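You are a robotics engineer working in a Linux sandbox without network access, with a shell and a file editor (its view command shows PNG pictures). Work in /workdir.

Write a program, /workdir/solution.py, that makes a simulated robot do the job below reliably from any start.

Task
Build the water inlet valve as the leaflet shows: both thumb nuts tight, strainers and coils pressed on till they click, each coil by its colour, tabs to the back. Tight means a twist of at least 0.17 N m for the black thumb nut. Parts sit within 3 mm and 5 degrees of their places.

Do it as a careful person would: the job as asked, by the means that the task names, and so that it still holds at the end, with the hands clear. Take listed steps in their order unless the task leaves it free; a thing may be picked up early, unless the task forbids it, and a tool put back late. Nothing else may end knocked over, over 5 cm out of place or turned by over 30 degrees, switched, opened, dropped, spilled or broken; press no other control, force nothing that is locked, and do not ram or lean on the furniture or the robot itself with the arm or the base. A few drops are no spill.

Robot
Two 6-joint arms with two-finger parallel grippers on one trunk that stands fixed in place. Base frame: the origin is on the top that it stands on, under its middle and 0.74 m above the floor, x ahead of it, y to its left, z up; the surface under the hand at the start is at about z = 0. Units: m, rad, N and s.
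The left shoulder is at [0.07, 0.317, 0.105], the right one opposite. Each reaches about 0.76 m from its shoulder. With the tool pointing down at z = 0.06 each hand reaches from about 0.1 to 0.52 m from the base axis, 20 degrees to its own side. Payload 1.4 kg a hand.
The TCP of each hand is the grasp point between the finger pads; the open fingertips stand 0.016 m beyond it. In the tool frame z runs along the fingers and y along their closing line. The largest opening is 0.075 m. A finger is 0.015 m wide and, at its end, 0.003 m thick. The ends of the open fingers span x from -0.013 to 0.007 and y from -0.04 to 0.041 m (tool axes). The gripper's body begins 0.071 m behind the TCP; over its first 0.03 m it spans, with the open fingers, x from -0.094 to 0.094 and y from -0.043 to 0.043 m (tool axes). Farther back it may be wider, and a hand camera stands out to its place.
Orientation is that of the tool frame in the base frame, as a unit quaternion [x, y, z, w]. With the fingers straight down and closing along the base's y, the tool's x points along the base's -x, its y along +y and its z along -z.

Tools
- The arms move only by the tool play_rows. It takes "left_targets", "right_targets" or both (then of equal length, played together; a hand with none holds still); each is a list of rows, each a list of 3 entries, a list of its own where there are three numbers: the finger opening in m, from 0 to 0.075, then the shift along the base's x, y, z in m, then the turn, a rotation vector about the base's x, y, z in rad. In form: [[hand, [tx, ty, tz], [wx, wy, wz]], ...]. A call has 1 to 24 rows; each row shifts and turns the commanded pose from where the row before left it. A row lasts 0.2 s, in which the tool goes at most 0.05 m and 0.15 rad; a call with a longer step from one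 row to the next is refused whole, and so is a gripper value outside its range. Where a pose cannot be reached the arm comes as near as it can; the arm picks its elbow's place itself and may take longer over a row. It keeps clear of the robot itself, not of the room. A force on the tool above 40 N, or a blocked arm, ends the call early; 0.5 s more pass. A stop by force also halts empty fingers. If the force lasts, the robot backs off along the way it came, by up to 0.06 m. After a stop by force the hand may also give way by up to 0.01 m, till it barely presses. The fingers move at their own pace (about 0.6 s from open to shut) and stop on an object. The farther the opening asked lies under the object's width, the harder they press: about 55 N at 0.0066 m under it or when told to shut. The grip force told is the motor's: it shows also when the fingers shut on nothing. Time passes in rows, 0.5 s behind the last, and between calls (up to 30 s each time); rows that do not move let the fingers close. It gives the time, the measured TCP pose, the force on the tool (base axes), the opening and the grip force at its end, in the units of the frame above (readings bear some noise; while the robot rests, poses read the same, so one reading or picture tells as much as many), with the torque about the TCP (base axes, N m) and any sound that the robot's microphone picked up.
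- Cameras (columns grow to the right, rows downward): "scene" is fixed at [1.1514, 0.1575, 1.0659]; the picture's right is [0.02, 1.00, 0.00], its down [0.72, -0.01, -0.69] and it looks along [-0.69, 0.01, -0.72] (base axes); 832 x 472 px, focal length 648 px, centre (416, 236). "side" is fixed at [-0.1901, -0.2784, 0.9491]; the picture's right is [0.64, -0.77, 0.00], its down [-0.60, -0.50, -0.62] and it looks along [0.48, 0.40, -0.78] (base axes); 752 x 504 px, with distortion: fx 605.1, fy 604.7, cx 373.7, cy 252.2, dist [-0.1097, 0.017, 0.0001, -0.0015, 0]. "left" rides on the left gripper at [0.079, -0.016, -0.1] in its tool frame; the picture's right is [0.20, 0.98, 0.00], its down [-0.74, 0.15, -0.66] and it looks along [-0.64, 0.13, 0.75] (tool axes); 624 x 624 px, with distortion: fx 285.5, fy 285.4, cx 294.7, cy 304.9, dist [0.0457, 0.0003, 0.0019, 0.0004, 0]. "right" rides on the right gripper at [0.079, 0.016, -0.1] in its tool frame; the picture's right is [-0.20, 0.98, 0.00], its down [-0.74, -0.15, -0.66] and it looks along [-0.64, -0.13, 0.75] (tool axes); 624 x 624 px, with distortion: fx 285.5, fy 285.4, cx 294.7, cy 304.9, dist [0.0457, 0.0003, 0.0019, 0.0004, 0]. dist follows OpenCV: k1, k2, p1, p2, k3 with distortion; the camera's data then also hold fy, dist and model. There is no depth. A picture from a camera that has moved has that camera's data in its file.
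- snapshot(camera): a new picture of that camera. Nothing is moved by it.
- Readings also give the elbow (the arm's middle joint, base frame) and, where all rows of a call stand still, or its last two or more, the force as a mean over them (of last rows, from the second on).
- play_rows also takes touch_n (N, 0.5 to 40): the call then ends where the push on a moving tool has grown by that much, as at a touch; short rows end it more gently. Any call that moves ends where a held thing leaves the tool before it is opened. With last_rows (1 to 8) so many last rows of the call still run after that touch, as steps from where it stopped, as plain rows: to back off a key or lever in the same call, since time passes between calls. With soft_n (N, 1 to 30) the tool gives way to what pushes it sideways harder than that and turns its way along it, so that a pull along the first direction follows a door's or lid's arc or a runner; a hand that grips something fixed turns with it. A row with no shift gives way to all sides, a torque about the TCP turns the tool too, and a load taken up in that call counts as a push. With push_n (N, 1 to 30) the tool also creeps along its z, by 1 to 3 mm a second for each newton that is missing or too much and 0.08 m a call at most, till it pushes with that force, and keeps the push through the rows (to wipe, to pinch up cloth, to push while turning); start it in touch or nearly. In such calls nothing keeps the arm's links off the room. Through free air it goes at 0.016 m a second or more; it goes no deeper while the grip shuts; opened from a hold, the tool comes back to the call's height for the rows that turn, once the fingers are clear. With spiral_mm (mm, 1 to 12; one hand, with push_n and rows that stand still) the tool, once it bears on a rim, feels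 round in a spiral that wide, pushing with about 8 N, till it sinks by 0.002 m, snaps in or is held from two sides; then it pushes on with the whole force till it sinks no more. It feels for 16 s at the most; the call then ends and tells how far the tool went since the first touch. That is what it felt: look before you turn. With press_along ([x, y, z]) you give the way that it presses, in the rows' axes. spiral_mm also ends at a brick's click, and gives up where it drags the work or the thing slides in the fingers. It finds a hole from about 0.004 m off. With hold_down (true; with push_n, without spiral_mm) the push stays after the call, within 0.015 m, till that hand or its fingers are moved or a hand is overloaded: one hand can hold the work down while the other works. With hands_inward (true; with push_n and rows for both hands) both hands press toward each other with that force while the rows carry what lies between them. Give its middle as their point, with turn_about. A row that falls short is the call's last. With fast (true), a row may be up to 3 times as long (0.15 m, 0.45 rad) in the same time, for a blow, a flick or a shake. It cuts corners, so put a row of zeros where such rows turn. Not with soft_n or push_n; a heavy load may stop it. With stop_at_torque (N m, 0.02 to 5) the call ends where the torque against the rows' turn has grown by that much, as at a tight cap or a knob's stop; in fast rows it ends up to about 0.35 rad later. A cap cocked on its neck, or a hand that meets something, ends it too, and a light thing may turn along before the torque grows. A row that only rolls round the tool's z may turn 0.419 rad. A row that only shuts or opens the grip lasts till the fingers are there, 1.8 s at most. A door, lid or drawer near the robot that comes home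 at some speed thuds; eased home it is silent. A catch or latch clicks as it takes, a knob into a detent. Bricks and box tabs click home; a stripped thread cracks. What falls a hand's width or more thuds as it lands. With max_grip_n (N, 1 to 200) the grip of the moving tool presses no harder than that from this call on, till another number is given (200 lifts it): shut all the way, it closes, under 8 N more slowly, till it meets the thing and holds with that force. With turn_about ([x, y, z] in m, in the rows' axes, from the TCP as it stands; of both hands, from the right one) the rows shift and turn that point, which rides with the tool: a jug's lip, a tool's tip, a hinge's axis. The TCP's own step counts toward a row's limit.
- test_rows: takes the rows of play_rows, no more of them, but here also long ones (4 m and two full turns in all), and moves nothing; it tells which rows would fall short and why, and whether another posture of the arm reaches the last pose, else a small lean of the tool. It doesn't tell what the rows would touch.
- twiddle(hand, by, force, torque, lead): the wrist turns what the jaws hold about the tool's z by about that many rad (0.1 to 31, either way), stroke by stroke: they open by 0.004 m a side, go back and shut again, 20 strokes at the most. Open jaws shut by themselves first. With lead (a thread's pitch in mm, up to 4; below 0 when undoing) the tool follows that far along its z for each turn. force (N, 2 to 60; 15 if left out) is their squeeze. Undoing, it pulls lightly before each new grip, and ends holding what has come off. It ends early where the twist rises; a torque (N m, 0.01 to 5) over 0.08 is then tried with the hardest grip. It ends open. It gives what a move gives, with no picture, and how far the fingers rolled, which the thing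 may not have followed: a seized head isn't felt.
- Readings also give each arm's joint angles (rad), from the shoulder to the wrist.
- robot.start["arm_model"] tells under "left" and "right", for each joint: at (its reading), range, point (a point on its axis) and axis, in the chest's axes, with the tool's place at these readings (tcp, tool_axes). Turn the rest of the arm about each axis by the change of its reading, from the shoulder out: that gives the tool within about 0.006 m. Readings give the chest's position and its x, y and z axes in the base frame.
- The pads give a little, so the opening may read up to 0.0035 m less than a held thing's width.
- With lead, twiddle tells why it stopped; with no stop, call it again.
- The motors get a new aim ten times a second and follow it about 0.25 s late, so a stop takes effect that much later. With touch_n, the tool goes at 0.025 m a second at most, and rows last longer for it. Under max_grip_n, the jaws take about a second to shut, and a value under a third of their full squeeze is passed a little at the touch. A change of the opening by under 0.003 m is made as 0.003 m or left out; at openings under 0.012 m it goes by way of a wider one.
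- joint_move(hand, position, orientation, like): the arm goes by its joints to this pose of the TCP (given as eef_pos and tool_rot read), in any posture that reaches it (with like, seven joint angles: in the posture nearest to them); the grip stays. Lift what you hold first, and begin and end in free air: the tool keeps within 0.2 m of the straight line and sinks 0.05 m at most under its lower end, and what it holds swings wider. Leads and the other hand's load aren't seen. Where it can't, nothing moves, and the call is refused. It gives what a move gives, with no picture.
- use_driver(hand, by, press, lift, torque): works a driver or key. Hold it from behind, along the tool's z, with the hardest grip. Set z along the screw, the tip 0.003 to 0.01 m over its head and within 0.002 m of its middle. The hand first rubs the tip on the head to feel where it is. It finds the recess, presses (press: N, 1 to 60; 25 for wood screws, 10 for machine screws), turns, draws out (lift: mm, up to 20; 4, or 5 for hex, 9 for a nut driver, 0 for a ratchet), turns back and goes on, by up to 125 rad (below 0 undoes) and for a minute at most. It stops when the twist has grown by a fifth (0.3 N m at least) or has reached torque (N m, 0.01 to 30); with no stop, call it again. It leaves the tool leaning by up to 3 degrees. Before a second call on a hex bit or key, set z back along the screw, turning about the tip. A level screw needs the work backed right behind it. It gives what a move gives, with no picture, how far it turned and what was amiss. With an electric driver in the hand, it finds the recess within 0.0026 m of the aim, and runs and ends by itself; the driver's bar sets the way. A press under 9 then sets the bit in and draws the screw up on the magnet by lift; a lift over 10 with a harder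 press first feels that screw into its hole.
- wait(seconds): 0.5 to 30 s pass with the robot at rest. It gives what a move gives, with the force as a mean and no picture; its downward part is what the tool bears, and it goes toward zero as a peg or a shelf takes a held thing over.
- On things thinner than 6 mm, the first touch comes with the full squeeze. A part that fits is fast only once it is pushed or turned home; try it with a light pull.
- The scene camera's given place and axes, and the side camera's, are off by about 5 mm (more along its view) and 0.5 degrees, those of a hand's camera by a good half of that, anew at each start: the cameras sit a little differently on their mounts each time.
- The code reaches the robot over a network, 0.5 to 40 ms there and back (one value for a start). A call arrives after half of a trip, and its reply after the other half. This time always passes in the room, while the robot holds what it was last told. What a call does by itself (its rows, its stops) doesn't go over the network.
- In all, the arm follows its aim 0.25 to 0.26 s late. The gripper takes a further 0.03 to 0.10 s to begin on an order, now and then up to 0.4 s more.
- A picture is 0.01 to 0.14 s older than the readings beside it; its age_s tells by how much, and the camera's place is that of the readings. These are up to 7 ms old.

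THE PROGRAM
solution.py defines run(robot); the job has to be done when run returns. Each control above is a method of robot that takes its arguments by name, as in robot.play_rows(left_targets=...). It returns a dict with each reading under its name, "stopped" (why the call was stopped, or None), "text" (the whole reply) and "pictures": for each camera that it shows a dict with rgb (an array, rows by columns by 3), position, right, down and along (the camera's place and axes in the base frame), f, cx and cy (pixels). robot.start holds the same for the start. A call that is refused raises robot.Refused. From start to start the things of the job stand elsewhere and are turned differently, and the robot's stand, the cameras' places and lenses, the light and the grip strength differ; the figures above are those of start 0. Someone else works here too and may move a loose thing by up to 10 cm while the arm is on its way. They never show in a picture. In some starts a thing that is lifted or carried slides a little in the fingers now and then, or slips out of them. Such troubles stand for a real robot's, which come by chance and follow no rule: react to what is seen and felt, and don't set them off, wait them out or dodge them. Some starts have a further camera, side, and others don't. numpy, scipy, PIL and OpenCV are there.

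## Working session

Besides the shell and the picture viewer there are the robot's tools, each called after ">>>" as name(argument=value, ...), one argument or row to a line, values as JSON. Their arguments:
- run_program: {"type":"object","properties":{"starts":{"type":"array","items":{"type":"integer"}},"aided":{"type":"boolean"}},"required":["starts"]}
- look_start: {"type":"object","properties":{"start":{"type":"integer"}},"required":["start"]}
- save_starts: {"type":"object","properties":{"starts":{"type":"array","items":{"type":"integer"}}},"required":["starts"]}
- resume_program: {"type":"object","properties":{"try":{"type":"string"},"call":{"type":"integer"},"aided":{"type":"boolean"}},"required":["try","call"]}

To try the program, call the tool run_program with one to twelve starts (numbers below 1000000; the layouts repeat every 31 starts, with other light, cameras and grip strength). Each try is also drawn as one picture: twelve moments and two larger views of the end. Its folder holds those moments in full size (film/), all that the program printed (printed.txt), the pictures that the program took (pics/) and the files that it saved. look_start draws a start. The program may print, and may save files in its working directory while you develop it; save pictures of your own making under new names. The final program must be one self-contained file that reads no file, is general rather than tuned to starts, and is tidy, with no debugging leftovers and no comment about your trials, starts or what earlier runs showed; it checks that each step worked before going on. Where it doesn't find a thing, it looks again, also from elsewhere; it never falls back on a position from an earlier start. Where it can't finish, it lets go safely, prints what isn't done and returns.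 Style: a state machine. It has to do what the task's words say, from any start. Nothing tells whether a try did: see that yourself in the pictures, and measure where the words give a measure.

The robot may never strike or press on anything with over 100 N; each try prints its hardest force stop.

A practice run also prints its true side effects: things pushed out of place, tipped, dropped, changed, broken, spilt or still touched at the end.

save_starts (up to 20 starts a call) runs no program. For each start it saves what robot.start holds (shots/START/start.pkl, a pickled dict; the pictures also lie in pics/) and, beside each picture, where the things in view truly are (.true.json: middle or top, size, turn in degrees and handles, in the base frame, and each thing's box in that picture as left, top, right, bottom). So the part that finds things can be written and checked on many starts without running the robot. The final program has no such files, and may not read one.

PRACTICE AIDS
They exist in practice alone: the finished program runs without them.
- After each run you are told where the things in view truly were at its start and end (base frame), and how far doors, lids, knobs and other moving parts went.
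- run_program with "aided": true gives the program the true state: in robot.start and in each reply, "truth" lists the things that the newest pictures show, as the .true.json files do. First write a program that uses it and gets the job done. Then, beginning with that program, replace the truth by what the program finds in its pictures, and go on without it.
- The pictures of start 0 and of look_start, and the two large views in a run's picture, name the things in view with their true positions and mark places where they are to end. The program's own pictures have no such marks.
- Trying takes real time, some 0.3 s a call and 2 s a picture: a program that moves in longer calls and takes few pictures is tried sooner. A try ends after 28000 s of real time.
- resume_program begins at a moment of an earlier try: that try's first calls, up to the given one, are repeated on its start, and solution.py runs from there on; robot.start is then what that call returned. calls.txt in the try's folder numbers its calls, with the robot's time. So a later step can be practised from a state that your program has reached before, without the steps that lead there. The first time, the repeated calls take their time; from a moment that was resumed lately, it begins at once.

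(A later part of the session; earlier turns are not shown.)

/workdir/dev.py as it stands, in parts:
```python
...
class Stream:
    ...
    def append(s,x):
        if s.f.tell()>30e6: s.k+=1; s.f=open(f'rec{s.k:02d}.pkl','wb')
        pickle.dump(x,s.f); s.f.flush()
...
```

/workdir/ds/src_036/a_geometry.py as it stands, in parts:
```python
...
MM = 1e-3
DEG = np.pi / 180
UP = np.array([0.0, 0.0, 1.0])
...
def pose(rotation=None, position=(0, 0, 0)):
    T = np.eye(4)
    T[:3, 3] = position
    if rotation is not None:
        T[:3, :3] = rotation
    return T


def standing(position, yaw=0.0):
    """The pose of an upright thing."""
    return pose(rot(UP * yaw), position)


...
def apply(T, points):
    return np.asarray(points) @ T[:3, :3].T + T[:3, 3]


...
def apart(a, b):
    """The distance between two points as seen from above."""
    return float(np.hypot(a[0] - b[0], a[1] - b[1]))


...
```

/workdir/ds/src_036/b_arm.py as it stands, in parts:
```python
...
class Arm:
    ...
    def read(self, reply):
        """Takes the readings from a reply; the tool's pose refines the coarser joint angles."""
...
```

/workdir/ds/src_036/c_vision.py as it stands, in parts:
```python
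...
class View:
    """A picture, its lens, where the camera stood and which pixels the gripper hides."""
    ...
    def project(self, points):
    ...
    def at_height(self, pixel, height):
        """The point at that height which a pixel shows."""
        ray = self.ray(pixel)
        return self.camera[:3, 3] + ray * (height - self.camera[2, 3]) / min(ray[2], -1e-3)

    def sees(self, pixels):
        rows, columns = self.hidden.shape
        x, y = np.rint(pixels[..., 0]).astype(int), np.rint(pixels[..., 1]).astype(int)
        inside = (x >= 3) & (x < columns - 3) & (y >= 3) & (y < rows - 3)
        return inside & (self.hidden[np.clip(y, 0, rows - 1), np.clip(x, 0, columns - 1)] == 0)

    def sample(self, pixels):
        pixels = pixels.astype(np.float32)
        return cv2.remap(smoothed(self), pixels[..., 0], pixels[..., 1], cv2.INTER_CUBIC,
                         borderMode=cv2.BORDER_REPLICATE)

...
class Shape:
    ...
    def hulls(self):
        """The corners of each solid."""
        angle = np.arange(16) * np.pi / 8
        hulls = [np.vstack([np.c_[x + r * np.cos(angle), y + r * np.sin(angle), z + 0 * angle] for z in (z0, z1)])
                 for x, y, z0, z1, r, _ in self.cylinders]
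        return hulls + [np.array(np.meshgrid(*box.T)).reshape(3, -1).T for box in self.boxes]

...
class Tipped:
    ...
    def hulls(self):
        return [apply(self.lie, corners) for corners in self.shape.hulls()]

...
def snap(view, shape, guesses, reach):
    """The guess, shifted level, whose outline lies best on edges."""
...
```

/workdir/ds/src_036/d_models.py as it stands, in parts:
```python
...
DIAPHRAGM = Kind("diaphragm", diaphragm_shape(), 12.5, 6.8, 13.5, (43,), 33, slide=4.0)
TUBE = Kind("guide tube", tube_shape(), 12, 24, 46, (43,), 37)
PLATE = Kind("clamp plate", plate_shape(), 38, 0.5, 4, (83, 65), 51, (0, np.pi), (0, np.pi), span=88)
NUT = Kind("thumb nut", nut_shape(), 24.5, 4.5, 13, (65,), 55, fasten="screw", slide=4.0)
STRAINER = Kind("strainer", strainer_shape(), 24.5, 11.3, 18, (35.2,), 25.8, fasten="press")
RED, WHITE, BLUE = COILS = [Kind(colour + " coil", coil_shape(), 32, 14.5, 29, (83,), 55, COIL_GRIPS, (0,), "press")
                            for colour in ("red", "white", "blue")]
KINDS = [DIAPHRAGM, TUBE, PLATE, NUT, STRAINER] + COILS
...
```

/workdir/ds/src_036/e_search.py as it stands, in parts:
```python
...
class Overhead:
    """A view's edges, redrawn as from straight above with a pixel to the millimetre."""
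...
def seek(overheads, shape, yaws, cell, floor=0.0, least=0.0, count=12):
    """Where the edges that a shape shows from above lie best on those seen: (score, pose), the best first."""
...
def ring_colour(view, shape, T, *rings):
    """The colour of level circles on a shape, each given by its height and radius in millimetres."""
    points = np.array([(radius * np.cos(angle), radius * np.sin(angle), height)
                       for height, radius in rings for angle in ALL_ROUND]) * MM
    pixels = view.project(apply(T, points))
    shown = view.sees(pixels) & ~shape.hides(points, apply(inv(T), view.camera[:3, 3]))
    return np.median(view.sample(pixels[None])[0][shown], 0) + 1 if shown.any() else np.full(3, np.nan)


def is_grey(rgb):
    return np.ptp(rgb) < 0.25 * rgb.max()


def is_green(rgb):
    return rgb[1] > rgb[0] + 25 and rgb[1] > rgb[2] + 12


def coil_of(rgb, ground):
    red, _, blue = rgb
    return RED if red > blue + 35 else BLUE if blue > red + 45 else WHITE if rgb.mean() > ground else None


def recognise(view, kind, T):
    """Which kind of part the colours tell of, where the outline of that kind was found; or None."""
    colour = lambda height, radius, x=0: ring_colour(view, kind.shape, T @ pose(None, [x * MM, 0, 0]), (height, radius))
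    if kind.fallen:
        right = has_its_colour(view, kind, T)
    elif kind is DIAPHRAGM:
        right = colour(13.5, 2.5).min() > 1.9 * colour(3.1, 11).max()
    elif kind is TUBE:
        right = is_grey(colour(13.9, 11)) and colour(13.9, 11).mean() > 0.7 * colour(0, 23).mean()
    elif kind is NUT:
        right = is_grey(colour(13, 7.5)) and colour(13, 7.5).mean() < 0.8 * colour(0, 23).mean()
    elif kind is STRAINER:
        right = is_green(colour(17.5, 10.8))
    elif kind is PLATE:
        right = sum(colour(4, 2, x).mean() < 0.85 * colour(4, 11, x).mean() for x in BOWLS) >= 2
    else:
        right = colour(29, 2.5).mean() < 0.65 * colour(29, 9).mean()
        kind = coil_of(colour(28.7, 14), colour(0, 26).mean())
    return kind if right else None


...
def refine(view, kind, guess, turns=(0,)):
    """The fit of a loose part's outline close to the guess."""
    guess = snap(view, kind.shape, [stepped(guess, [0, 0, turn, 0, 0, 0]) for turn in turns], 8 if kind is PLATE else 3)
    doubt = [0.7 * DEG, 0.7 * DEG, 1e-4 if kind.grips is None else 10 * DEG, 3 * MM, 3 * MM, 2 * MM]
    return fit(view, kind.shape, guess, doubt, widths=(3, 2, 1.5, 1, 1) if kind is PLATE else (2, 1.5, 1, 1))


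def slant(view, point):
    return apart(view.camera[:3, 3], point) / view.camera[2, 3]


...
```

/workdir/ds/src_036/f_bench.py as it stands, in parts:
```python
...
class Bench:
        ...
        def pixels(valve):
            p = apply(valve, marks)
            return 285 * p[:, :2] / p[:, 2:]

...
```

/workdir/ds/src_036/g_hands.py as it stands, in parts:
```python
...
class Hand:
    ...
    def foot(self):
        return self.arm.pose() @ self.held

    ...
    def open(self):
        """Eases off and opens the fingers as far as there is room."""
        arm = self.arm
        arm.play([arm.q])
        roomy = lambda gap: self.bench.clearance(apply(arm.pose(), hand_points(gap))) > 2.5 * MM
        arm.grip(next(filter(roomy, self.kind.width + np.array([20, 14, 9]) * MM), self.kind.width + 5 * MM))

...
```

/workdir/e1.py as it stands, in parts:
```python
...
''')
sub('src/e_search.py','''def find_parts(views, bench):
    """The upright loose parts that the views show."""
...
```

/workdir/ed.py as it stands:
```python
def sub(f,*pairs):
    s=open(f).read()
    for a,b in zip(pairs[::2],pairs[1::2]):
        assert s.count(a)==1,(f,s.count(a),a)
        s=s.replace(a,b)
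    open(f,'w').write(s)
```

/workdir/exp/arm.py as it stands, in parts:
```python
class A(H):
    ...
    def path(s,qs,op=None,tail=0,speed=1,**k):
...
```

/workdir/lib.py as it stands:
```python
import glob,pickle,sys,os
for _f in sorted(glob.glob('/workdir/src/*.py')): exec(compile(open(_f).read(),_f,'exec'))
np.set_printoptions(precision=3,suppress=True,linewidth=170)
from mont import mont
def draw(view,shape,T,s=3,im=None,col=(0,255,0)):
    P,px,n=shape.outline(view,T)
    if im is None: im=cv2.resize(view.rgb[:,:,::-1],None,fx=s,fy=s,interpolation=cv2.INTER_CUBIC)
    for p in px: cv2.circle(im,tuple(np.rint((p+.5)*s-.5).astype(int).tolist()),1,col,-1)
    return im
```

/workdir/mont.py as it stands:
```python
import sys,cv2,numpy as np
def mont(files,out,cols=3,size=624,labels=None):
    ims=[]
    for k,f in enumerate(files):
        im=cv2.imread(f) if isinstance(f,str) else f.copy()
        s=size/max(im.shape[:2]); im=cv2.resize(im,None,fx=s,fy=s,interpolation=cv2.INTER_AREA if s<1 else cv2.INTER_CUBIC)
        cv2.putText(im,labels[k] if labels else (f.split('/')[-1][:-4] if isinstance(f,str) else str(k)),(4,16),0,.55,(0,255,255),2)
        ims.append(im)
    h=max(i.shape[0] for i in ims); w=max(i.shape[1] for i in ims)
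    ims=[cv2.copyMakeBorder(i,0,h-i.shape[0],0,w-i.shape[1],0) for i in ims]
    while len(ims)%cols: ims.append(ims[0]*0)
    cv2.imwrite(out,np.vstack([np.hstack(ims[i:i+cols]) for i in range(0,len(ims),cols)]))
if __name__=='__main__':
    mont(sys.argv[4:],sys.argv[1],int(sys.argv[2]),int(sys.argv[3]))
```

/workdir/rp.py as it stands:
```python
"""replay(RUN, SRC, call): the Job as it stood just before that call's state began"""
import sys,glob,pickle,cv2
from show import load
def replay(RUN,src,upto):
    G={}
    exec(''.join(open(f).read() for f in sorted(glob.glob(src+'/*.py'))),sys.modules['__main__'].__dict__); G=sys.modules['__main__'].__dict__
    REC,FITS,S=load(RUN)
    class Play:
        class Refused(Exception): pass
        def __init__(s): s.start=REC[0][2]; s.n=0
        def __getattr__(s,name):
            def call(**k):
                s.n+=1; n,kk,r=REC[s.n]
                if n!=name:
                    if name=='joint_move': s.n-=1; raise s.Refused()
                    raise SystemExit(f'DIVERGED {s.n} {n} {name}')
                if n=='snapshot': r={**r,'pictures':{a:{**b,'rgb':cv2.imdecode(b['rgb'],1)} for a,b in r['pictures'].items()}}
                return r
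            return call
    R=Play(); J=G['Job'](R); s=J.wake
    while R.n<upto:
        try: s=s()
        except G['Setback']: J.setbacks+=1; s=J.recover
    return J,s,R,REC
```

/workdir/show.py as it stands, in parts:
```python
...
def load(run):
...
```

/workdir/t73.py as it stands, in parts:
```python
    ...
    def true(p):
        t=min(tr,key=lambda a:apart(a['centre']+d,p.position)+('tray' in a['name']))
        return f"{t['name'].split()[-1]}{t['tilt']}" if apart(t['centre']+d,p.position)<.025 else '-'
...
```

```bash
cd /workdir && cat > t103.py <<'E'
exec(open('/workdir/lib.py').read())
from show import load
REC,_,_=load('036_start312')
for n in (1134,1166):
    print(n,REC[n-1][0],REC[n-1][2]['t'],REC[n][2]['t'],REC[n][2]['right_eef_pos'],REC[n][2]['right_finger_gap'],REC[n][2]['right_joint angles'],REC[n-1][2]['right_joint angles'])
    k=REC[n-1][1]; p=np.array(k['position']); o=[]
    for r in REC[n][1]['right_targets']: p=p+r[1]; o.append(np.rint(p*1e3).astype(int).tolist())
    print(o); print(REC[n][2]['text'][-330:])
last=None
for n,r in enumerate(REC):
    if r[0]=='snapshot':
        for t in r[2].get('truth',[]):
            if t['name']=='blue coil' and (last is None or apart(last,t['centre'])>.003): last=t['centre']; print(n,t['centre'],t['yaw'])
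E
python t103.py; python show.py 036_start312 139,140,141 0.9 0,0,624,624
```

```text
1134 joint_move 1623.5 1629.2 [0.2432, -0.2917, 0.132] 0.0 [0.091, -0.136, 0.0, 1.932, 1.384, 1.618, -0.016] [-1.063, -0.419, 0.0, 2.436, 1.173, 1.583, 1.087]
[[158, -396, 68], [164, -403, 94], [169, -409, 119], [172, -411, 131], [174, -411, 131], [178, -409, 131], [184, -404, 131], [189, -398, 132], [194, -392, 132], [199, -385, 132], [204, -379, 133], [208, -372, 133], [212, -366, 133], [216, -359, 134], [220, -352, 134], [224, -345, 134], [227, -338, 134], [231, -330, 135], [234, -323, 135], [238, -315, 135], [241, -307, 135], [244, -298, 135], [246, -289, 135], [249, -280, 135]]
384, 1.618, -0.016]
right_elbow: [0.0439, -0.301, 0.367]
right joints allow a turn about the tool's z of: [2.269, -2.269]
chest position: [-0.0, -0.0001, 0.1049]
chest axes: [[1.0, 0.0, 0.0], [0.0, 1.0, 0.0], [0.0, 0.0, 1.0]]
stopped in row 24 (right hand): the held thing left the tool; the commanded pose is now the measured one
1166 joint_move 1670.2 1675.2 [0.2507, -0.2817, 0.13] 0.0 [0.134, -0.108, 0.0, 1.915, 1.37, 1.618, 0.012] [-0.717, -0.209, 0.0, 2.297, 1.098, 1.583, 0.918]
[[212, -389, 72], [211, -389, 98], [211, -388, 124], [211, -388, 135], [213, -386, 132], [217, -383, 131], [222, -377, 131], [226, -370, 131], [229, -362, 131], [233, -354, 131], [236, -346, 132], [239, -338, 132], [241, -331, 132], [244, -323, 132], [246, -315, 132], [248, -306, 132], [250, -298, 132], [252, -289, 132], [254, -280, 132], [256, -271, 132], [257, -261, 132], [258, -252, 132], [259, -241, 132], [259, -231, 132]]
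.37, 1.618, 0.012]
right_elbow: [0.0507, -0.3009, 0.367]
right joints allow a turn about the tool's z of: [2.094, -2.269]
chest position: [-0.0, -0.0001, 0.1049]
chest axes: [[1.0, 0.0, 0.0], [0.0, 1.0, 0.0], [0.0, 0.0, 1.0]]
stopped in row 20 (right hand): the held thing left the tool; the commanded pose is now the measured one
18 [0.21, -0.278, 0.019] -90.0
1132 [0.204, -0.279, 0.031] -90.0
1143 [0.214, -0.206, 0.019] -46.0
1164 [0.212, -0.21, 0.028] -45.0
1176 [0.202, -0.21, 0.019] -42.0
1197 [0.2, -0.214, 0.028] -42.0
1209 [0.19, -0.218, 0.019] -41.0
1230 [0.189, -0.221, 0.029] -41.0
1241 [0.187, -0.217, 0.019] -44.0
1262 [0.185, -0.22, 0.028] -44.0
1273 [0.18, -0.223, 0.019] -39.0
1293 [0.178, -0.227, 0.03] -38.0
```

View /workdir/v/s.png

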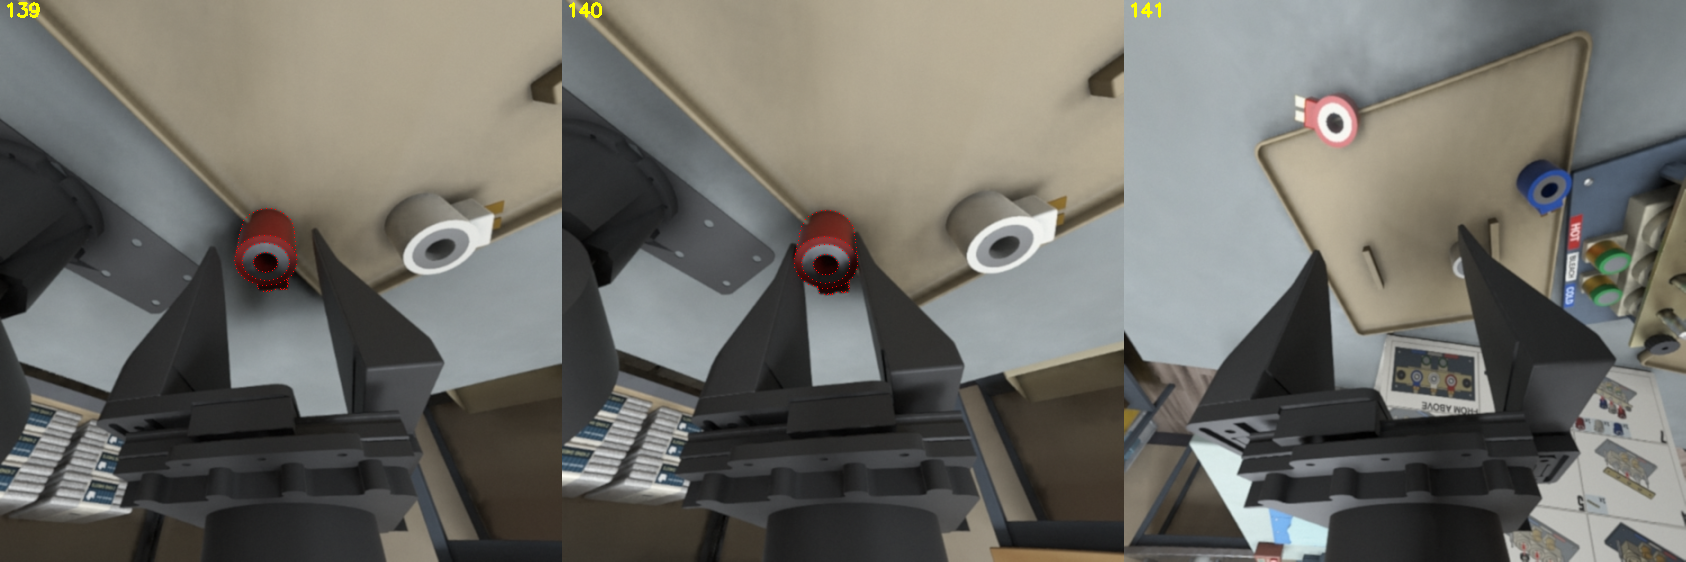

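```bash
cd /workdir && for d in runs/*_start2 runs/*_start33 runs/*_start64; do echo "$d $(tail -1 $d/printed.txt 2>/dev/null| cut -c1-80) | $(grep -c '===== red' $d/log.txt 2>/dev/null)"; done; python - <<'E'
import json,glob,numpy as np
for s in range(31):
    T={}
    for f in glob.glob(f'/workdir/shots/{s}/**/*.true.json',recursive=True):
        d=json.load(open(f)); d=d if isinstance(d,list) else next(v for v in d.values() if isinstance(v,list))
        for t in d: T[t['name'],tuple(t['centre'])]=t
    B=s in(2,8,9,15,17,19,23,26,27); trays=[(.284,-.35),(.284,.21)] if B else [(.334,-.1),(.334,.46)]
    o=[]
    for (n,c),t in T.items():
        if 'coil' in n and 'tray' not in n or n=='diaphragm':
            d=min(np.abs(np.array(c[:2])-tr).max() for tr in trays)-.128
            if abs(d)<.021: o.append((n,round(d*1e3),c[2],t.get('tilt')))
    if o: print(s,o)
E
python show.py 036_start312 138,139,143,144 3 200,170,370,340
```

```text
runs/004_start2 left 11 [-0.0052 -0.0248  0.0242 -0.0831 -0.0115 -0.0386] [-2.2, 4.8, -2.3] | 
runs/030_start2  | 0
runs/031_start2  | 0
runs/034_start2  | 0
runs/023_start33 Not done: thumb nut at -88 mm, thumb nut at +88 mm, strainer at -23 mm, strainer | 0
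runs/*_start64  | 
1 [('white coil', -19, 0.019, 0)]
2 [('diaphragm', 19, 0.007, 0), ('red coil', 7, 0.02, 1)]
3 [('diaphragm', -20, 0.011, 0), ('red coil', -12, 0.02, 3)]
5 [('white coil', -11, 0.02, 3)]
6 [('white coil', -15, 0.019, 3)]
7 [('white coil', -17, 0.019, 0)]
11 [('diaphragm', -17, 0.011, 0)]
15 [('white coil', -13, 0.02, 3)]
17 [('diaphragm', -16, 0.011, 0), ('diaphragm', -14, 0.011, 0), ('white coil', -11, 0.02, 3)]
18 [('red coil', -19, 0.019, 0)]
19 [('blue coil', 12, 0.019, 0)]
22 [('white coil', -14, 0.019, 0)]
23 [('white coil', -20, 0.019, 0)]
24 [('diaphragm', -18, 0.011, 0)]
26 [('white coil', -17, 0.019, 0)]
27 [('diaphragm', -14, 0.007, 0), ('diaphragm', 0, 0.011, 0), ('white coil', 6, 0.019, 0)]
30 [('red coil', -21, 0.019, 0), ('white coil', -18, 0.019, 0)]
```

View /workdir/v/s.png

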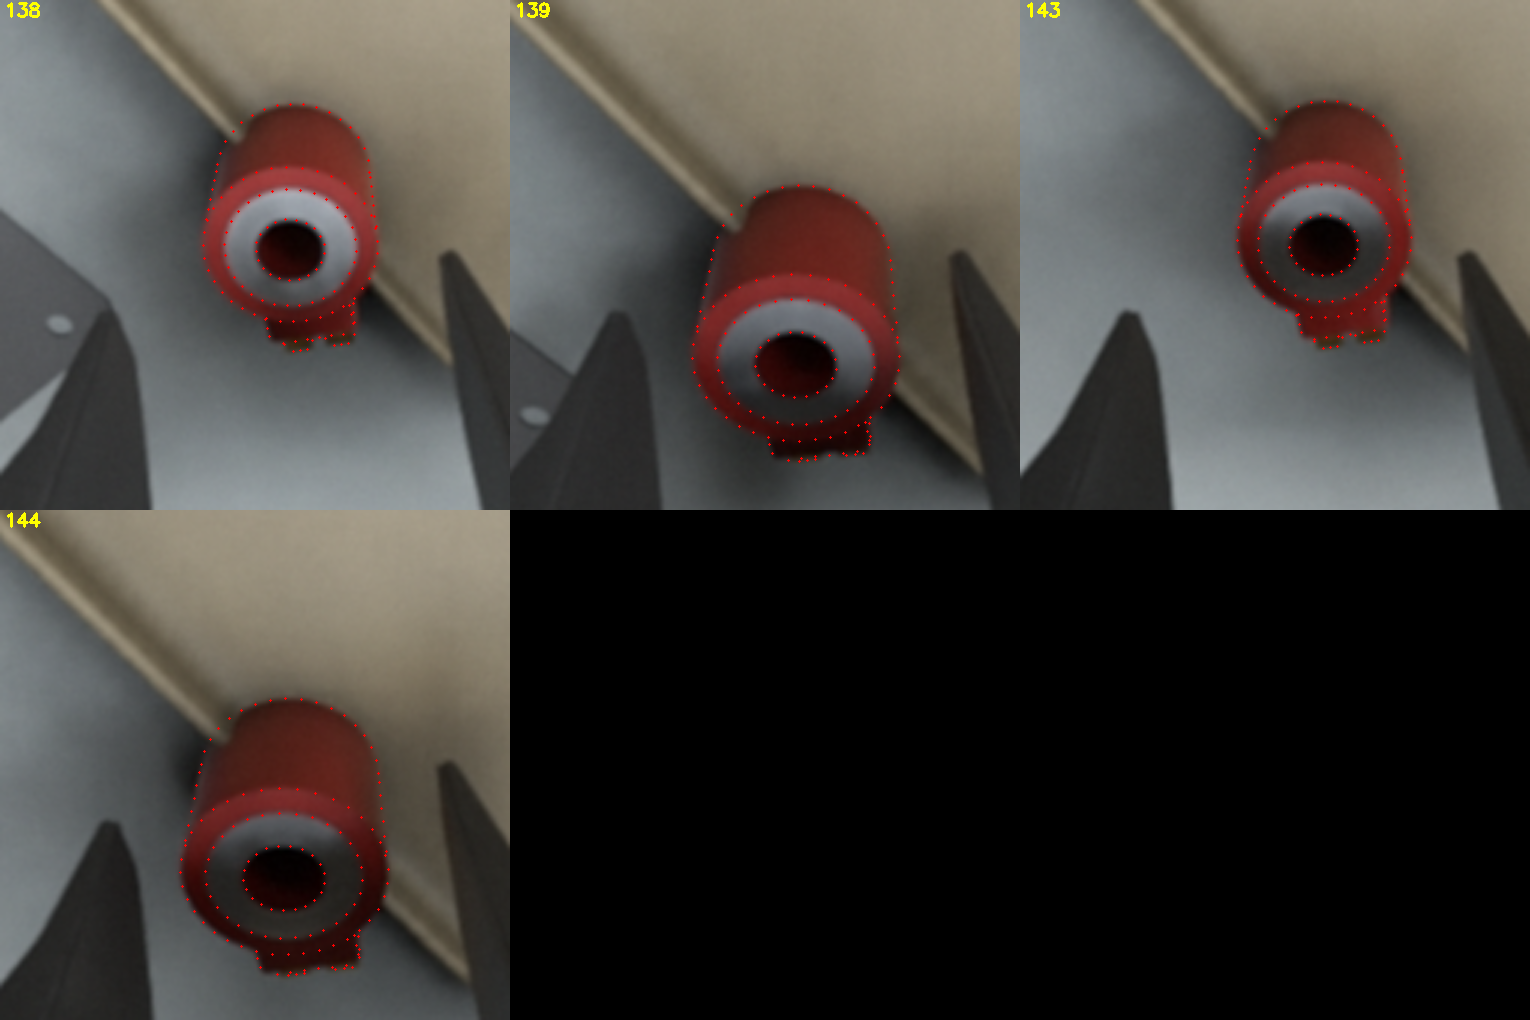

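```bash
cd /workdir && cat > t104.py <<'E'
from rp import replay
import pickle
J,s,R,REC=replay('036_start322','ds/src_036',100)
b=J.bench; ims=[]
for i,v in enumerate(J.views):
    for y in (388,457,527):
        g=standing([.303,y*MM,3*MM]); px=v.project(g[:3,3]+UP*.02)
        if not v.sees(px[None])[0] or slant(v,g[:3,3])>1.4: continue
        f=refine(v,TUBE,snap(v,TUBE.shape,[g],8)); c=lambda h,r:ring_colour(v,TUBE.shape,f.pose,(h,r))
        sk=[round(float(sc),2) for sc,T in seek([Overhead(v)],TUBE.shape,[0],MM,3*MM,.1,20) if apart(T[:3,3],f.pose[:3,3])<.006]
        print(i,y,'slant %.2f q %.2f'%(slant(v,g[:3,3]),f.quality),c(13.9,11),c(0,23),sk,recognise(v,TUBE,f.pose) is TUBE)
        ims.append(cv2.resize(cv2.getRectSubPix(np.ascontiguousarray(v.rgb[...,::-1]).astype(np.uint8),(90,90),tuple(map(float,px))),None,fx=2,fy=2))
cv2.imwrite('v/s.png',np.hstack(ims[:9]))
E
python t104.py
```

```text
2 457 slant 1.08 q 0.86 [131.11423 158.34317 179.39964] [137.6417  151.06789 150.26471] [] False
2 527 slant 1.12 q 0.85 [136.9515  165.0815  183.15837] [143.52856 156.93303 144.27426] [] False
3 388 slant 0.58 q 0.83 [150.82181 180.86922 206.04266] [151.03531 167.76112 157.35495] [0.27] False
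3 457 slant 0.56 q 0.76 [141.0423  169.10388 189.20534] [147.72778 165.47205 154.94075] [0.25] False
3 527 slant 0.64 q 0.67 [114.7387  139.18707 159.1308 ] [131.08543 143.78973 134.65643] [0.17] False
4 388 slant 0.33 q 0.84 [151.17543 182.5755  207.30069] [152.55258 167.57611 157.40933] [0.36] False
4 457 slant 0.25 q 0.80 [127.15669 155.13574 176.45802] [144.08377 157.80692 146.36478] [0.29] False
4 527 slant 0.39 q 0.65 [115.68608 141.97662 161.99883] [124.99073 135.03625 121.55603] [0.21] False
5 388 slant 0.64 q 0.70 [109.44161 134.006   153.13637] [121.89995 131.60248 116.43724] [0.19] False
5 457 slant 0.88 q 0.67 [ 90.21396  109.470825 123.360146] [ 98.78746  105.67723   92.351036] [0.15] False
5 527 slant 1.12 q 0.70 [ 97.441795 115.35189  128.50244 ] [103.28017 110.31148  97.11186] [] True
```

View /workdir/v/s.png

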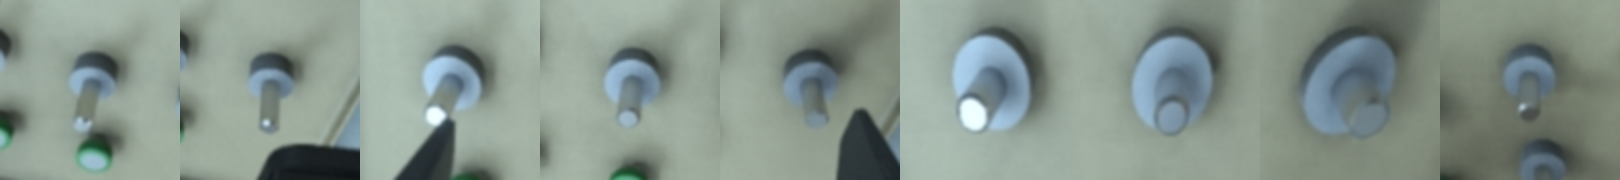

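```bash
cd /workdir && sed -n 1,75p src/c_vision.py; cat show.py | head -20; ls runs | awk -F_ '{print $1}' | sort | uniq -c | awk '{printf "%s:%s ",$2,$1}'; ls runs/02[2-8]*/rec00.pkl | wc -l; ls shots/0 shots/0/pics; cat lib.py
```

```text
# ------------------------------------------------------------------------ pictures and outlines

class View:
    """A picture, its lens, where the camera stood and which pixels the gripper hides."""

    def __init__(self, picture):
        self.rgb = np.asarray(picture["rgb"])
        self.focal = np.array([picture["f"], picture.get("fy", picture["f"])])
        self.centre = np.array([picture["cx"], picture["cy"]]) - 0.5
        self.dist = np.array(picture.get("dist", np.zeros(5)), float)
        axes = np.transpose([picture["right"], picture["down"], picture["along"]])
        self.camera = pose(Rotation.from_matrix(axes).as_matrix(), picture["position"])
        self.hidden = np.zeros(self.rgb.shape[:2], np.uint8)

    def project(self, points):
        p = apply(inv(self.camera), points)
        x, y = (np.clip(p[..., k] / np.maximum(p[..., 2], 1e-3), -1.8, 1.8) for k in (0, 1))
        k1, k2, p1, p2, k3 = self.dist
        r = x * x + y * y
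        gain = 1 + r * (k1 + r * (k2 + r * k3))
        return np.stack([x * gain + 2 * p1 * x * y + p2 * (r + 2 * x * x),
                         y * gain + p1 * (r + 2 * y * y) + 2 * p2 * x * y], -1) * self.focal + self.centre

    def ray(self, pixel):
        """The direction in which a pixel looks."""
        lens = np.array([[self.focal[0], 0, self.centre[0]], [0, self.focal[1], self.centre[1]], [0, 0, 1]])
        flat = np.r_[cv2.undistortPoints(np.array(pixel, float).reshape(1, 1, 2), lens, self.dist).ravel(), 1]
        return self.camera[:3, :3] @ flat / np.linalg.norm(flat)

    def at_height(self, pixel, height):
        """The point at that height which a pixel shows."""
        ray = self.ray(pixel)
        return self.camera[:3, 3] + ray * (height - self.camera[2, 3]) / min(ray[2], -1e-3)

    def sees(self, pixels):
        rows, columns = self.hidden.shape
        x, y = np.rint(pixels[..., 0]).astype(int), np.rint(pixels[..., 1]).astype(int)
        inside = (x >= 3) & (x < columns - 3) & (y >= 3) & (y < rows - 3)
        return inside & (self.hidden[np.clip(y, 0, rows - 1), np.clip(x, 0, columns - 1)] == 0)

    def sample(self, pixels):
        pixels = pixels.astype(np.float32)
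        return cv2.remap(smoothed(self), pixels[..., 0], pixels[..., 1], cv2.INTER_CUBIC,
                         borderMode=cv2.BORDER_REPLICATE)

    def hide(self, hulls, T):
        """Marks the pixels behind convex bodies, given by their corners in the frame T."""
        for corners in hulls:
            outline = cv2.convexHull(np.rint(self.project(apply(T, corners))).astype(np.int32))
            cv2.fillConvexPoly(self.hidden, outline, 1)
            cv2.polylines(self.hidden, [outline], True, 1, 5)


@lru_cache(maxsize=2)
def smoothed(view):
    return cv2.GaussianBlur(view.rgb.astype(np.float32), (0, 0), 0.7)


class Shape:
    """A thing's sharp edges, and the upright cylinders and boxes that it consists of."""

    def __init__(self):
        self.points, self.tangents = np.zeros((0, 3)), np.zeros((0, 3))
        self.cylinders, self.boxes, self.walls = [], [], []

    def edge(self, points, tangents):
        self.points = np.vstack([self.points, points * MM])
        self.tangents = np.vstack([self.tangents, tangents])

    def circle(self, x, y, z, radius):
        count = int(10 + 1.8 * radius)
        angle = (np.arange(count) + 0.5) * 2 * np.pi / count
        cos, sin = np.cos(angle), np.sin(angle)
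"""show.py RUN n[,n..] [scale] [x0,y0,x1,y1] : hand pictures with fits"""
import sys,pickle,glob,cv2,numpy as np
from mont import mont
def load(run):
    d=glob.glob(f'/workdir/runs/{run}*')[0]; REC=[]; FITS=[]
    for name in sorted(glob.glob(d+'/rec*.pkl')):
      f=open(name,'rb')
      try:
        while 1: REC.append(pickle.load(f))
      except (EOFError,pickle.UnpicklingError): pass
    if len(REC)==1: REC,FITS=REC[0]
    elif REC[-1][0]=='fits': FITS=REC.pop()[2]
    snaps=[r for r in REC if r[0]=='snapshot']; return REC,FITS,snaps
if __name__=='__main__':
    REC,FITS,snaps=load(sys.argv[1]); s=float(sys.argv[3]) if len(sys.argv)>3 else 1
    box=[int(v) for v in sys.argv[4].split(',')] if len(sys.argv)>4 and sys.argv[4]!='-' else None
    ims=[]
    for n in map(int,sys.argv[2].split(',')):
        p=list(snaps[n-1][2]['pictures'].values())[0]; im=cv2.imdecode(p['rgb'],1)[:,:,::-1]
        x0,y0,x1,y1=box or (0,0,im.shape[1],im.shape[0])
003:1 004:4 005:2 006:3 007:3 008:2 009:1 010:1 011:2 012:2 013:1 014:1 015:1 016:1 017:4 018:6 019:1 020:1 021:4 022:4 023:8 024:8 025:6 026:4 027:4 028:12 030:8 031:12 032:1 033:1 034:6 035:4 036:12 26
shots/0:
pics
start.pkl

shots/0/pics:
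000_left.json
000_left.png
000_left.true.json
000_right.json
000_right.png
000_right.true.json
000_scene.json
000_scene.png
000_scene.true.json
000_side.json
000_side.png
000_side.true.json
import glob,pickle,sys,os
for _f in sorted(glob.glob('/workdir/src/*.py')): exec(compile(open(_f).read(),_f,'exec'))
np.set_printoptions(precision=3,suppress=True,linewidth=170)
from mont import mont
def draw(view,shape,T,s=3,im=None,col=(0,255,0)):
    P,px,n=shape.outline(view,T)
    if im is None: im=cv2.resize(view.rgb[:,:,::-1],None,fx=s,fy=s,interpolation=cv2.INTER_CUBIC)
    for p in px: cv2.circle(im,tuple(np.rint((p+.5)*s-.5).astype(int).tolist()),1,col,-1)
    return im
```

```bash
cd /workdir && cat > t105.py <<'E'
exec(open('/workdir/lib.py').read())
from multiprocessing import Pool
K={k.name:k for k in KINDS}; K['black thumb nut']=NUT
def one(d):
    f=open(d+'/rec00.pkl','rb'); out=[]; n=0
    try:
      while n<20:
        r=pickle.load(f)
        if r[0]!='snapshot': continue
        n+=1; side,p=list(r[2]['pictures'].items())[0]; v=View({**p,'rgb':cv2.imdecode(p['rgb'],1)})
        body=v.rgb[500:600,220:400].reshape(-1,3).mean(0)
        for t in r[2].get('truth',[]):
            k=K.get(t['name'])
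            if k is None or k is PLATE: continue
            bx=t['box'] if 'box' in t else t['boxes'][side]
            if isinstance(bx,dict): bx=bx[side]
            g=standing(v.at_height([(bx[0]+bx[2])/2,(bx[1]+bx[3])/2],t['centre'][2])-UP*k.top/2,t['yaw']*DEG)
            if slant(v,g[:3,3])>1 or not v.sees(v.project(apply(g,np.vstack(k.shape.hulls())))).all() or bx[3]>400: continue
            F=refine(v,k,snap(v,k.shape,[g],10))
            if F.quality<.62: continue
            c=lambda h,r:ring_colour(v,k.shape,F.pose,(h,r))
            cs={DIAPHRAGM:[(13.5,2.5),(3.1,11)],TUBE:[(13.9,11),(0,23)],NUT:[(13,7.5),(0,23)],STRAINER:[(17.5,10.8),(0,23)]}.get(k,[(28.7,14),(0,26),(29,2.5),(29,9)])
            out.append((os.path.basename(d),side,n,k.name,body,[c(*x) for x in cs],recognise(v,k,F.pose) is k))
    except EOFError: pass
    return out
if __name__=='__main__':
    ds={d.split('start')[1]:d for d in sorted(glob.glob('/workdir/runs/0[23]*')) if os.path.exists(d+'/rec01.pkl')}
    with Pool(2) as P: res=sum(P.map(one,list(ds.values())),[])
    pickle.dump(res,open('/workdir/ds/colours.pkl','wb')); print(len(ds),len(res))
E
time python t105.py; cat > t106.py <<'E'
import pickle,numpy as np,collections
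np.set_printoptions(precision=2,suppress=True,linewidth=170)
res=pickle.load(open('/workdir/ds/colours.pkl','rb'))
pc=lambda x:np.percentile(x,[0,2,50,98,100])
for name in sorted({r[3] for r in res}):
    R=[r for r in res if r[3]==name]; C=np.array([r[5][0] for r in R]); G=np.array([r[5][1] for r in R]); B=np.array([r[4] for r in R]); W=C/B*B.mean(1)[:,None]
    by=collections.defaultdict(list)
    for r in R: by[r[0]].append(r[6])
    print(name,len(R),'ok %.2f'%np.mean([r[6] for r in R]),'bad starts',[(k,round(np.mean(v),2)) for k,v in by.items() if np.mean(v)<.7])
    print('   sat',pc(np.ptp(C,axis=1)/C.max(1)),'balanced',pc(np.ptp(W,axis=1)/W.max(1)),'level',pc(C.mean(1)),'/2nd',pc(C.mean(1)/G.mean(1)))
    print('   b/r',pc(C[:,2]/C[:,0]),'balanced',pc(W[:,2]/W[:,0]),'g/max',pc(C[:,1]/C[:,[0,2]].max(1)),pc(W[:,1]/W[:,[0,2]].max(1)))
    if 'coil' in name: print('   bore',pc([r[5][2].mean()/r[5][3].mean() for r in R]))
B=np.array([r[4] for r in res]); print('body',pc(B.mean(1)),pc(B[:,2]/B[:,0]))
E
python t106.py
```

```text
multiprocessing.pool.RemoteTraceback: 
"""
Traceback (most recent call last):
  File "/workdir/t105.py", line 15, in one
    bx=t['box'] if 'box' in t else t['boxes'][side]
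                                   ~^^^^^^^^^
KeyError: 'boxes'
"""

The above exception was the direct cause of the following exception:

Traceback (most recent call last):
  File "/workdir/t105.py", line 28, in <module>
    with Pool(2) as P: res=sum(P.map(one,list(ds.values())),[])
                               ~~~~~^^^^^^^^^^^^^^^^^^^^^^^
KeyError: 'boxes'

real	0m0.580s
user	0m0.724s
sys	0m0.070s
Traceback (most recent call last):
  File "/workdir/t106.py", line 3, in <module>
    res=pickle.load(open('/workdir/ds/colours.pkl','rb'))
                    ~~~~^^^^^^^^^^^^^^^^^^^^^^^^^^^^^^^^
FileNotFoundError: [Errno 2] No such file or directory: '/workdir/ds/colours.pkl'
```

```bash
cd /workdir && python - <<'E'
import pickle
f=open('runs/036_start322/rec00.pkl','rb')
while 1:
    r=pickle.load(f)
    if r[0]=='snapshot' and r[2]['truth']: print(r[2]['truth'][0]); break
E
```

```text
{'name': 'valve body', 'centre': [0.317, 0.175, 0.033], 'size': [0.22, 0.108, 0.065], 'yaw': 16.0, 'tilt': 0, 'foot_top_z': [0.0, 0.065]}
```

```bash
cd /workdir && python - <<'E'
from ed import sub
sub('t105.py','''            bx=t['box'] if 'box' in t else t['boxes'][side]
            if isinstance(bx,dict): bx=bx[side]
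            g=standing(v.at_height([(bx[0]+bx[2])/2,(bx[1]+bx[3])/2],t['centre'][2])-UP*k.top/2,t['yaw']*DEG)
''','''            g=standing(np.array(t['centre'])-UP*k.top/2,t['yaw']*DEG)
            if slant(v,g[:3,3])>1 or not v.sees(v.project(g[:3,3])[None])[0] or v.project(g[:3,3])[1]>330: continue
            g=snap(v,k.shape,[g],32); bx=[0,0,0,v.project(g[:3,3])[1]+90]
''','snap(v,k.shape,[g],10))','g)')
E
time python t105.py && python t106.py
```

```text
45 1406
blue coil 116 ok 0.99 bad starts []
   sat [0.35 0.39 0.57 0.67 0.71] balanced [0.4  0.43 0.57 0.65 0.68] level [ 95.42  96.45 137.93 187.08 195.99] /2nd [0.76 0.8  0.87 1.09 1.34]
   b/r [0.39 1.6  2.33 3.07 3.47] balanced [0.38 1.73 2.33 2.87 3.14] g/max [0.4  0.53 0.61 0.71 0.73] [0.4  0.54 0.61 0.7  0.74]
   bore [0.05 0.05 0.13 0.35 0.39]
diaphragm 334 ok 1.00 bad starts []
   sat [0.   0.   0.02 0.1  0.19] balanced [0.   0.01 0.04 0.14 0.19] level [184.77 197.2  246.3  255.93 256.17] /2nd [2.27 2.57 3.46 4.67 5.36]
   b/r [0.9  0.91 1.   1.1  1.23] balanced [0.81 0.9  1.01 1.14 1.2 ] g/max [0.93 0.94 0.99 1.   1.02] [0.9  0.94 0.98 1.02 1.02]
guide tube 361 ok 0.99 bad starts [('036_start322', np.float64(0.0))]
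   sat [0.01 0.02 0.08 0.21 0.28] balanced [0.05 0.06 0.11 0.19 0.23] level [104.79 115.86 177.66 229.4  247.1 ] /2nd [0.88 0.98 1.08 1.21 1.26]
   b/r [0.96 0.97 1.09 1.27 1.38] balanced [1.05 1.06 1.12 1.23 1.31] g/max [0.87 0.89 0.95 1.   1.01] [0.87 0.9  0.94 0.97 0.98]
red coil 129 ok 0.98 bad starts [('031_start8', np.float64(0.67))]
   sat [0.04 0.43 0.55 0.64 0.66] balanced [0.02 0.4  0.56 0.64 0.66] level [ 74.96  79.58 124.75 170.86 246.5 ] /2nd [0.66 0.68 0.82 1.11 1.64]
   b/r [0.34 0.36 0.46 0.58 0.96] balanced [0.34 0.36 0.44 0.62 0.98] g/max [0.37 0.39 0.46 0.58 0.98] [0.37 0.39 0.45 0.6  1.  ]
   bore [0.05 0.06 0.11 0.35 0.77]
strainer 236 ok 1.00 bad starts []
   sat [0.23 0.25 0.38 0.5  0.53] balanced [0.24 0.27 0.39 0.52 0.54] level [ 69.07  82.39 132.14 181.54 192.13] /2nd [0.7  0.72 0.81 0.94 0.99]
   b/r [1.01 1.05 1.16 1.4  1.48] balanced [1.04 1.09 1.2  1.33 1.39] g/max [1.18 1.2  1.38 1.67 1.77] [1.14 1.18 1.37 1.6  1.68]
thumb nut 124 ok 0.92 bad starts [('025_start20', np.float64(0.0)), ('025_start27', np.float64(0.25)), ('036_start314', np.float64(0.67)), ('036_start332', np.float64(0.67))]
   sat [0.01 0.01 0.08 0.24 0.27] balanced [0.02 0.03 0.07 0.14 0.16] level [ 49.19  59.7   92.06 177.52 202.79] /2nd [0.45 0.46 0.54 0.87 0.89]
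   b/r [0.93 0.93 1.09 1.32 1.36] balanced [1.02 1.03 1.07 1.16 1.19] g/max [0.85 0.86 0.95 0.99 1.  ] [0.89 0.92 0.95 0.98 1.  ]
white coil 106 ok 1.00 bad starts []
   sat [0.   0.   0.01 0.1  0.12] balanced [0.   0.   0.04 0.17 0.2 ] level [209.43 214.51 251.1  255.99 256.05] /2nd [1.2  1.3  1.6  2.03 2.38]
   b/r [0.9  0.94 1.   1.1  1.13] balanced [0.8  0.83 0.98 1.07 1.19] g/max [0.96 0.97 1.   1.01 1.02] [0.9  0.92 0.98 1.01 1.02]
   bore [0.2  0.22 0.32 0.47 0.51]
body [23.67 34.64 55.51 83.37 90.03] [0.77 0.84 0.99 1.2  1.29]
real	0m17.214s
user	0m31.414s
sys	0m0.918s
```

```bash
cd /workdir && cat > e7.py <<'E'
from ed import sub
sub('src/c_vision.py',
'''        self.hidden = np.zeros(self.rgb.shape[:2], np.uint8)
''','''        self.hidden = np.zeros(self.rgb.shape[:2], np.uint8)

    @property
    def tint(self):
        """The picture's colour cast, as it shows on the grey gripper at its foot."""
        rows, columns = self.hidden.shape
        grey = self.rgb[-rows // 5:-rows // 25, columns // 3:-columns // 3].mean((0, 1)) + 1
        return grey / grey.mean()
''')
sub('src/e_search.py',
'''    return np.median(view.sample(pixels[None])[0][shown], 0) + 1 if shown.any() else np.full(3, np.nan)''',
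'''    return np.median(view.sample(pixels[None])[0][shown], 0) / view.tint + 1 if shown.any() else np.full(3, np.nan)''',
'''def is_grey(rgb):
    return np.ptp(rgb) < 0.25 * rgb.max()


def is_green(rgb):
    return rgb[1] > rgb[0] + 25 and rgb[1] > rgb[2] + 12
''','''def is_green(rgb):
    return rgb[1] > 1.09 * max(rgb[0], rgb[2])


def is_grey(rgb):
    return np.ptp(rgb) < 0.31 * rgb.max() and not is_green(rgb)
''',
'''RED if red > blue + 35 else BLUE if blue > red + 45 else''','''RED if red > 1.38 * blue else BLUE if blue > 1.42 * red else''',
'''        right = is_grey(colour(13, 7.5)) and colour(13, 7.5).mean() < 0.8 * colour(0, 23).mean()''',
'''        right = is_grey(colour(13, 10.3)) and colour(13, 7.5).mean() < 0.92 * colour(0, 23).mean()''')
E
python e7.py; python t105.py; python t106.py | grep ok; ls ds | head -40 | tr '\n' ' '; cat t93.py; cat t67.py | head -22
```

```text
45 1406
blue coil 116 ok 0.99 bad starts []
diaphragm 334 ok 1.00 bad starts []
guide tube 361 ok 1.00 bad starts []
red coil 129 ok 0.98 bad starts [('031_start8', np.float64(0.67))]
strainer 236 ok 1.00 bad starts []
thumb nut 124 ok 1.00 bad starts []
white coil 106 ok 1.00 bad starts []
023_start71.pkl colours.pkl src_023 src_024 src_026 src_027 src_028 src_030 src_030b src_031 src_034 src_035 src_036 exec(open('/workdir/t67.py').read().split("if __name__")[0])
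import time
from multiprocessing import Pool
cv2.setNumThreads(1)
def one(f):
    run,name=f.split('/')[1],os.path.basename(f)[:-4]; kn=name[5:].replace('_',' ')
    b,views,tr=load_e(run,name); t0=time.time()
    up=find_parts(views,b,kn); parts=with_fallen(up,views,b,kn)
    V=[t for t in tr if t['name']=='valve body']
    W=standing(V[0]['centre'][:2]+[0],V[0]['yaw']*DEG) if V else b.valve
    T=[(np.round(apply(inv(W),t['centre'])*1e3).tolist(),t['tilt']) for t in tr if t['name']==kn]
    F=[(np.round(apply(inv(b.valve),p.position)*1e3).tolist(),round(tilt_of(p.pose@p.kind.shape.lie if p.kind.fallen else p.pose)/DEG),round(support(views,p))) for p in parts if p.kind.name==kn]
    ok=len(T)==len(F)==1 and apart(T[0][0],F[0][0])<(12 if V else 30) and abs(T[0][1]-F[0][1])<15 or not T and not F
    return f'{"ok " if ok else "BAD"} {run[4:]} {name} n={len(views)} {time.time()-t0:.0f}s true {T} found {F}'
if __name__=='__main__':
    fs=sorted(f for p in sys.argv[2:] for f in glob.glob(p))
    R=Pool(os.cpu_count()).map(one,fs,1)
    print(sum(r.startswith('ok') for r in R),'of',len(R))
    for r in R:
        if sys.argv[1]=='all' or r.startswith('BAD'): print(r)
exec(open('/workdir/dsl.py').read())
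def load_e(run,name):
    e=pickle.load(open(f'runs/{run}/{name}.pkl','rb'))[0]
    start=pickle.load(open(f'runs/{run}/rec00.pkl','rb'))[2]
    class R: pass
    R.start=start
    b=Bench(R); b.valve=e['valve']; b.trays=e['trays']
    for a,d in zip(b.arms,e['arms']): a.__dict__.update(d)
    for s,d in zip(b.seats,e['done']): s.done=d
    b.builder=[a for a in b.arms if a.side==e['builder']][0]; b.helper=[a for a in b.arms if a.side!=e['builder']][0]
    views=[view_of(v) for v in e['views']]
    tr={}
    for ve in e['views']:
        for a in ve['truth']: tr[a['name'],tuple(np.round(a['centre'],2))]=a
    return b,views,list(tr.values())
if __name__=='__main__':
  for run in sorted(glob.glob('runs/025*')):
    b,views,tr=load_e(run[5:],'before')
    print(run,[(np.round(T[:2,3]*1e3).tolist(),round(yaw_of(T)/DEG)) for T in b.trays])
    print('  true',[(a['name'],a['centre'],a['yaw'],a['size']) for a in tr if 'tray' in a['name']])
    parts=find_parts(views,b); b.parts=parts
    d=[]
```

```bash
cd /workdir && cat > t107.py <<'E'
"""dump the first survey of a recorded run to runs/RUN/first.pkl"""
import sys,pickle
from rp import replay
RUN=sys.argv[1]
J,s,R,REC=replay(RUN,'ds/src_'+RUN[:3],1)
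while s.__name__!='calibrate': s=s()
find_parts=lambda *a:[]
s(); b=J.bench; snaps=[r for r in REC if r[0]=='snapshot']
pickle.dump([dict(done=[x.done for x in b.seats],valve=b.valve,trays=b.trays,arms=[{k:v for k,v in a.__dict__.items() if k not in('robot','chain')} for a in b.arms],builder=b.builder.side,views=[dict(pic=i+1,raw=r[2]['pictures'][v.arm.side],gap=.075,truth=r[2]['truth'],side=v.arm.side,camera=v.camera,tool=v.tool,hidden=cv2.imencode('.png',v.hidden)[1]) for i,(v,r) in enumerate(zip(J.views,snaps))])],open(f'runs/{RUN}/first.pkl','wb'))
E
sed -i "s|glob.glob(f'/workdir/runs/{run}\*')\[0\]|sorted(glob.glob(f'/workdir/runs/{run}*'))[0]|" show.py
(ls runs | grep -E "^0(23|24|28|31|35|36)" | OMP_NUM_THREADS=1 xargs -P2 -n1 python t107.py > t107.log 2>&1 &) 
for s in 036_start310 036_start339 035_start40; do echo "# $s"; grep -B70 "SETBACK.*does not go in" runs/$s/log.txt | grep -E "=====|TAKEN|HELD|SLID|ALIGNED|ENTER|RIM" | cut -c1-110 | tail -12;  grep -A25 "SETBACK.*does not go in" runs/$s/log.txt | grep -E "HELD|SLID|ALIGNED|ENTER|RIM" | head -3| cut -c1-110; done; grep -c "ENTER False" runs/03[56]*/log.txt | cut -d_ -f2 | tr '\n' ' '
```

```text
# 036_start310
 ALIGNED [1.1  0.12 2.89] [ 0.29 -0.33 -0.09] call 294
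 RIM [ 0.11 -0.03 -0.19]
 ENTER False [0.4  0.02 0.83] F [ 0.2  0.4 -0.1]
 ALIGNED [ 0.59 -0.51  2.02] [-0.54  0.05  0.17] call 308
 RIM [-0.09  0.02  0.15]
 ENTER False [ 0.34 -0.54  1.88] F [ 0.3 -0.7 -0.9]
 ALIGNED [ 0.14 -0.39  1.78] [-0.46  0.11  0.2 ] call 314
 RIM [-0.01  0.    0.02]
 ENTER False [ 0.3  -0.41  2.72] F [1.1 0.2 0.1]
 ALIGNED [ 0.64 -0.26  2.41] [-0.32  0.33  0.19] call 325
 RIM [ 0.06 -0.01 -0.11]
 ENTER False [ 0.66 -0.23  2.24] F [ 0.1 -1.2 -1.4]
 HELD 77 [-0.56  0.6  38.8 ] by [-0.75  0.06  0.8 ] [ 0.14 -0.56  0.  ]
 ALIGNED [0.44 0.14 2.57] [0.21 0.17 0.08] call 344
 ENTER True [-0.96  0.27 -4.33] F [-1.8  1.5  0.8]
# 036_start339
 ALIGNED [0.51 0.13 2.38] [ 0.33  0.17 -0.27] call 430
 RIM [-0.11  0.02  0.19]
 ENTER False [0.2  0.21 0.47] F [ 0.   1.  -0.1]
 ALIGNED [0.69 0.03 2.34] [-0.03  0.33  0.07] call 441
 RIM [ 0.03 -0.01 -0.06]
 ENTER False [1.26 0.05 4.19] F [ 0.3 -0.5 -0.8]
 ALIGNED [ 0.91 -0.55  3.04] [-0.5  -0.3   0.36] call 451
 RIM [ 0.05 -0.01 -0.08]
 ENTER False [ 0.89 -0.51  5.53] F [ 0.5  1.  -0.4]
 ALIGNED [ 0.81 -0.56  2.62] [-0.46  0.17  0.12] call 471
 RIM [-0.08  0.02  0.13]
 ENTER False [ 0.42 -0.67  1.29] F [ 0.6  0.3 -0.4]
 HELD 104 [ 0.43  0.24 39.81] by [-0.13  0.05  0.54] [ 0.07  0.29 -0.  ]
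 ALIGNED [0.29 0.39 2.9 ] [0.43 0.11 0.36] call 492
 RIM [ 0.38 -0.08 -0.66]
# 035_start40
 ALIGNED [0.96 0.44 2.46] [-0.13  0.12 -0.08] call 927
 RIM [-0.02 -0.    0.04]
 ENTER False [1.46 0.72 3.66] F [ 0.1  1.  -0.6]
 ALIGNED [1.13 0.31 2.72] [ 0.19 -0.22 -0.13] call 937
 RIM [ 0.3   0.07 -0.54]
 ENTER False [0.72 0.2  3.8 ] F [-1.1  0.1 -0.5]
 ALIGNED [0.82 0.14 3.06] [ 0.22 -0.12 -0.1 ] call 955
 SLID 109 [ 0.98 -0.02 39.14] by [-1.24 -0.45  0.99] [ 0.54 -1.26  0.03]
 RIM [-0.96 -0.38  0.48]
 ENTER False [2.31 0.35 3.63] F [-0.4  0.4  0. ]
 HELD 110 [ 1.17  0.32 39.  ] by [-0.1   0.27  0.36] [-0.58  0.19 -0.01]
start102/log.txt:3 start133/log.txt:3 start40/log.txt:9 start9/log.txt:5 start310/log.txt:8 start311/log.txt:2 start312/log.txt:1 start313/log.txt:2 start314/log.txt:0 start315/log.txt:5 start316/log.txt:2 start322/log.txt:1 start325/log.txt:2 start332/log.txt:4 start335/log.txt:3 start339/log.txt:13 
```

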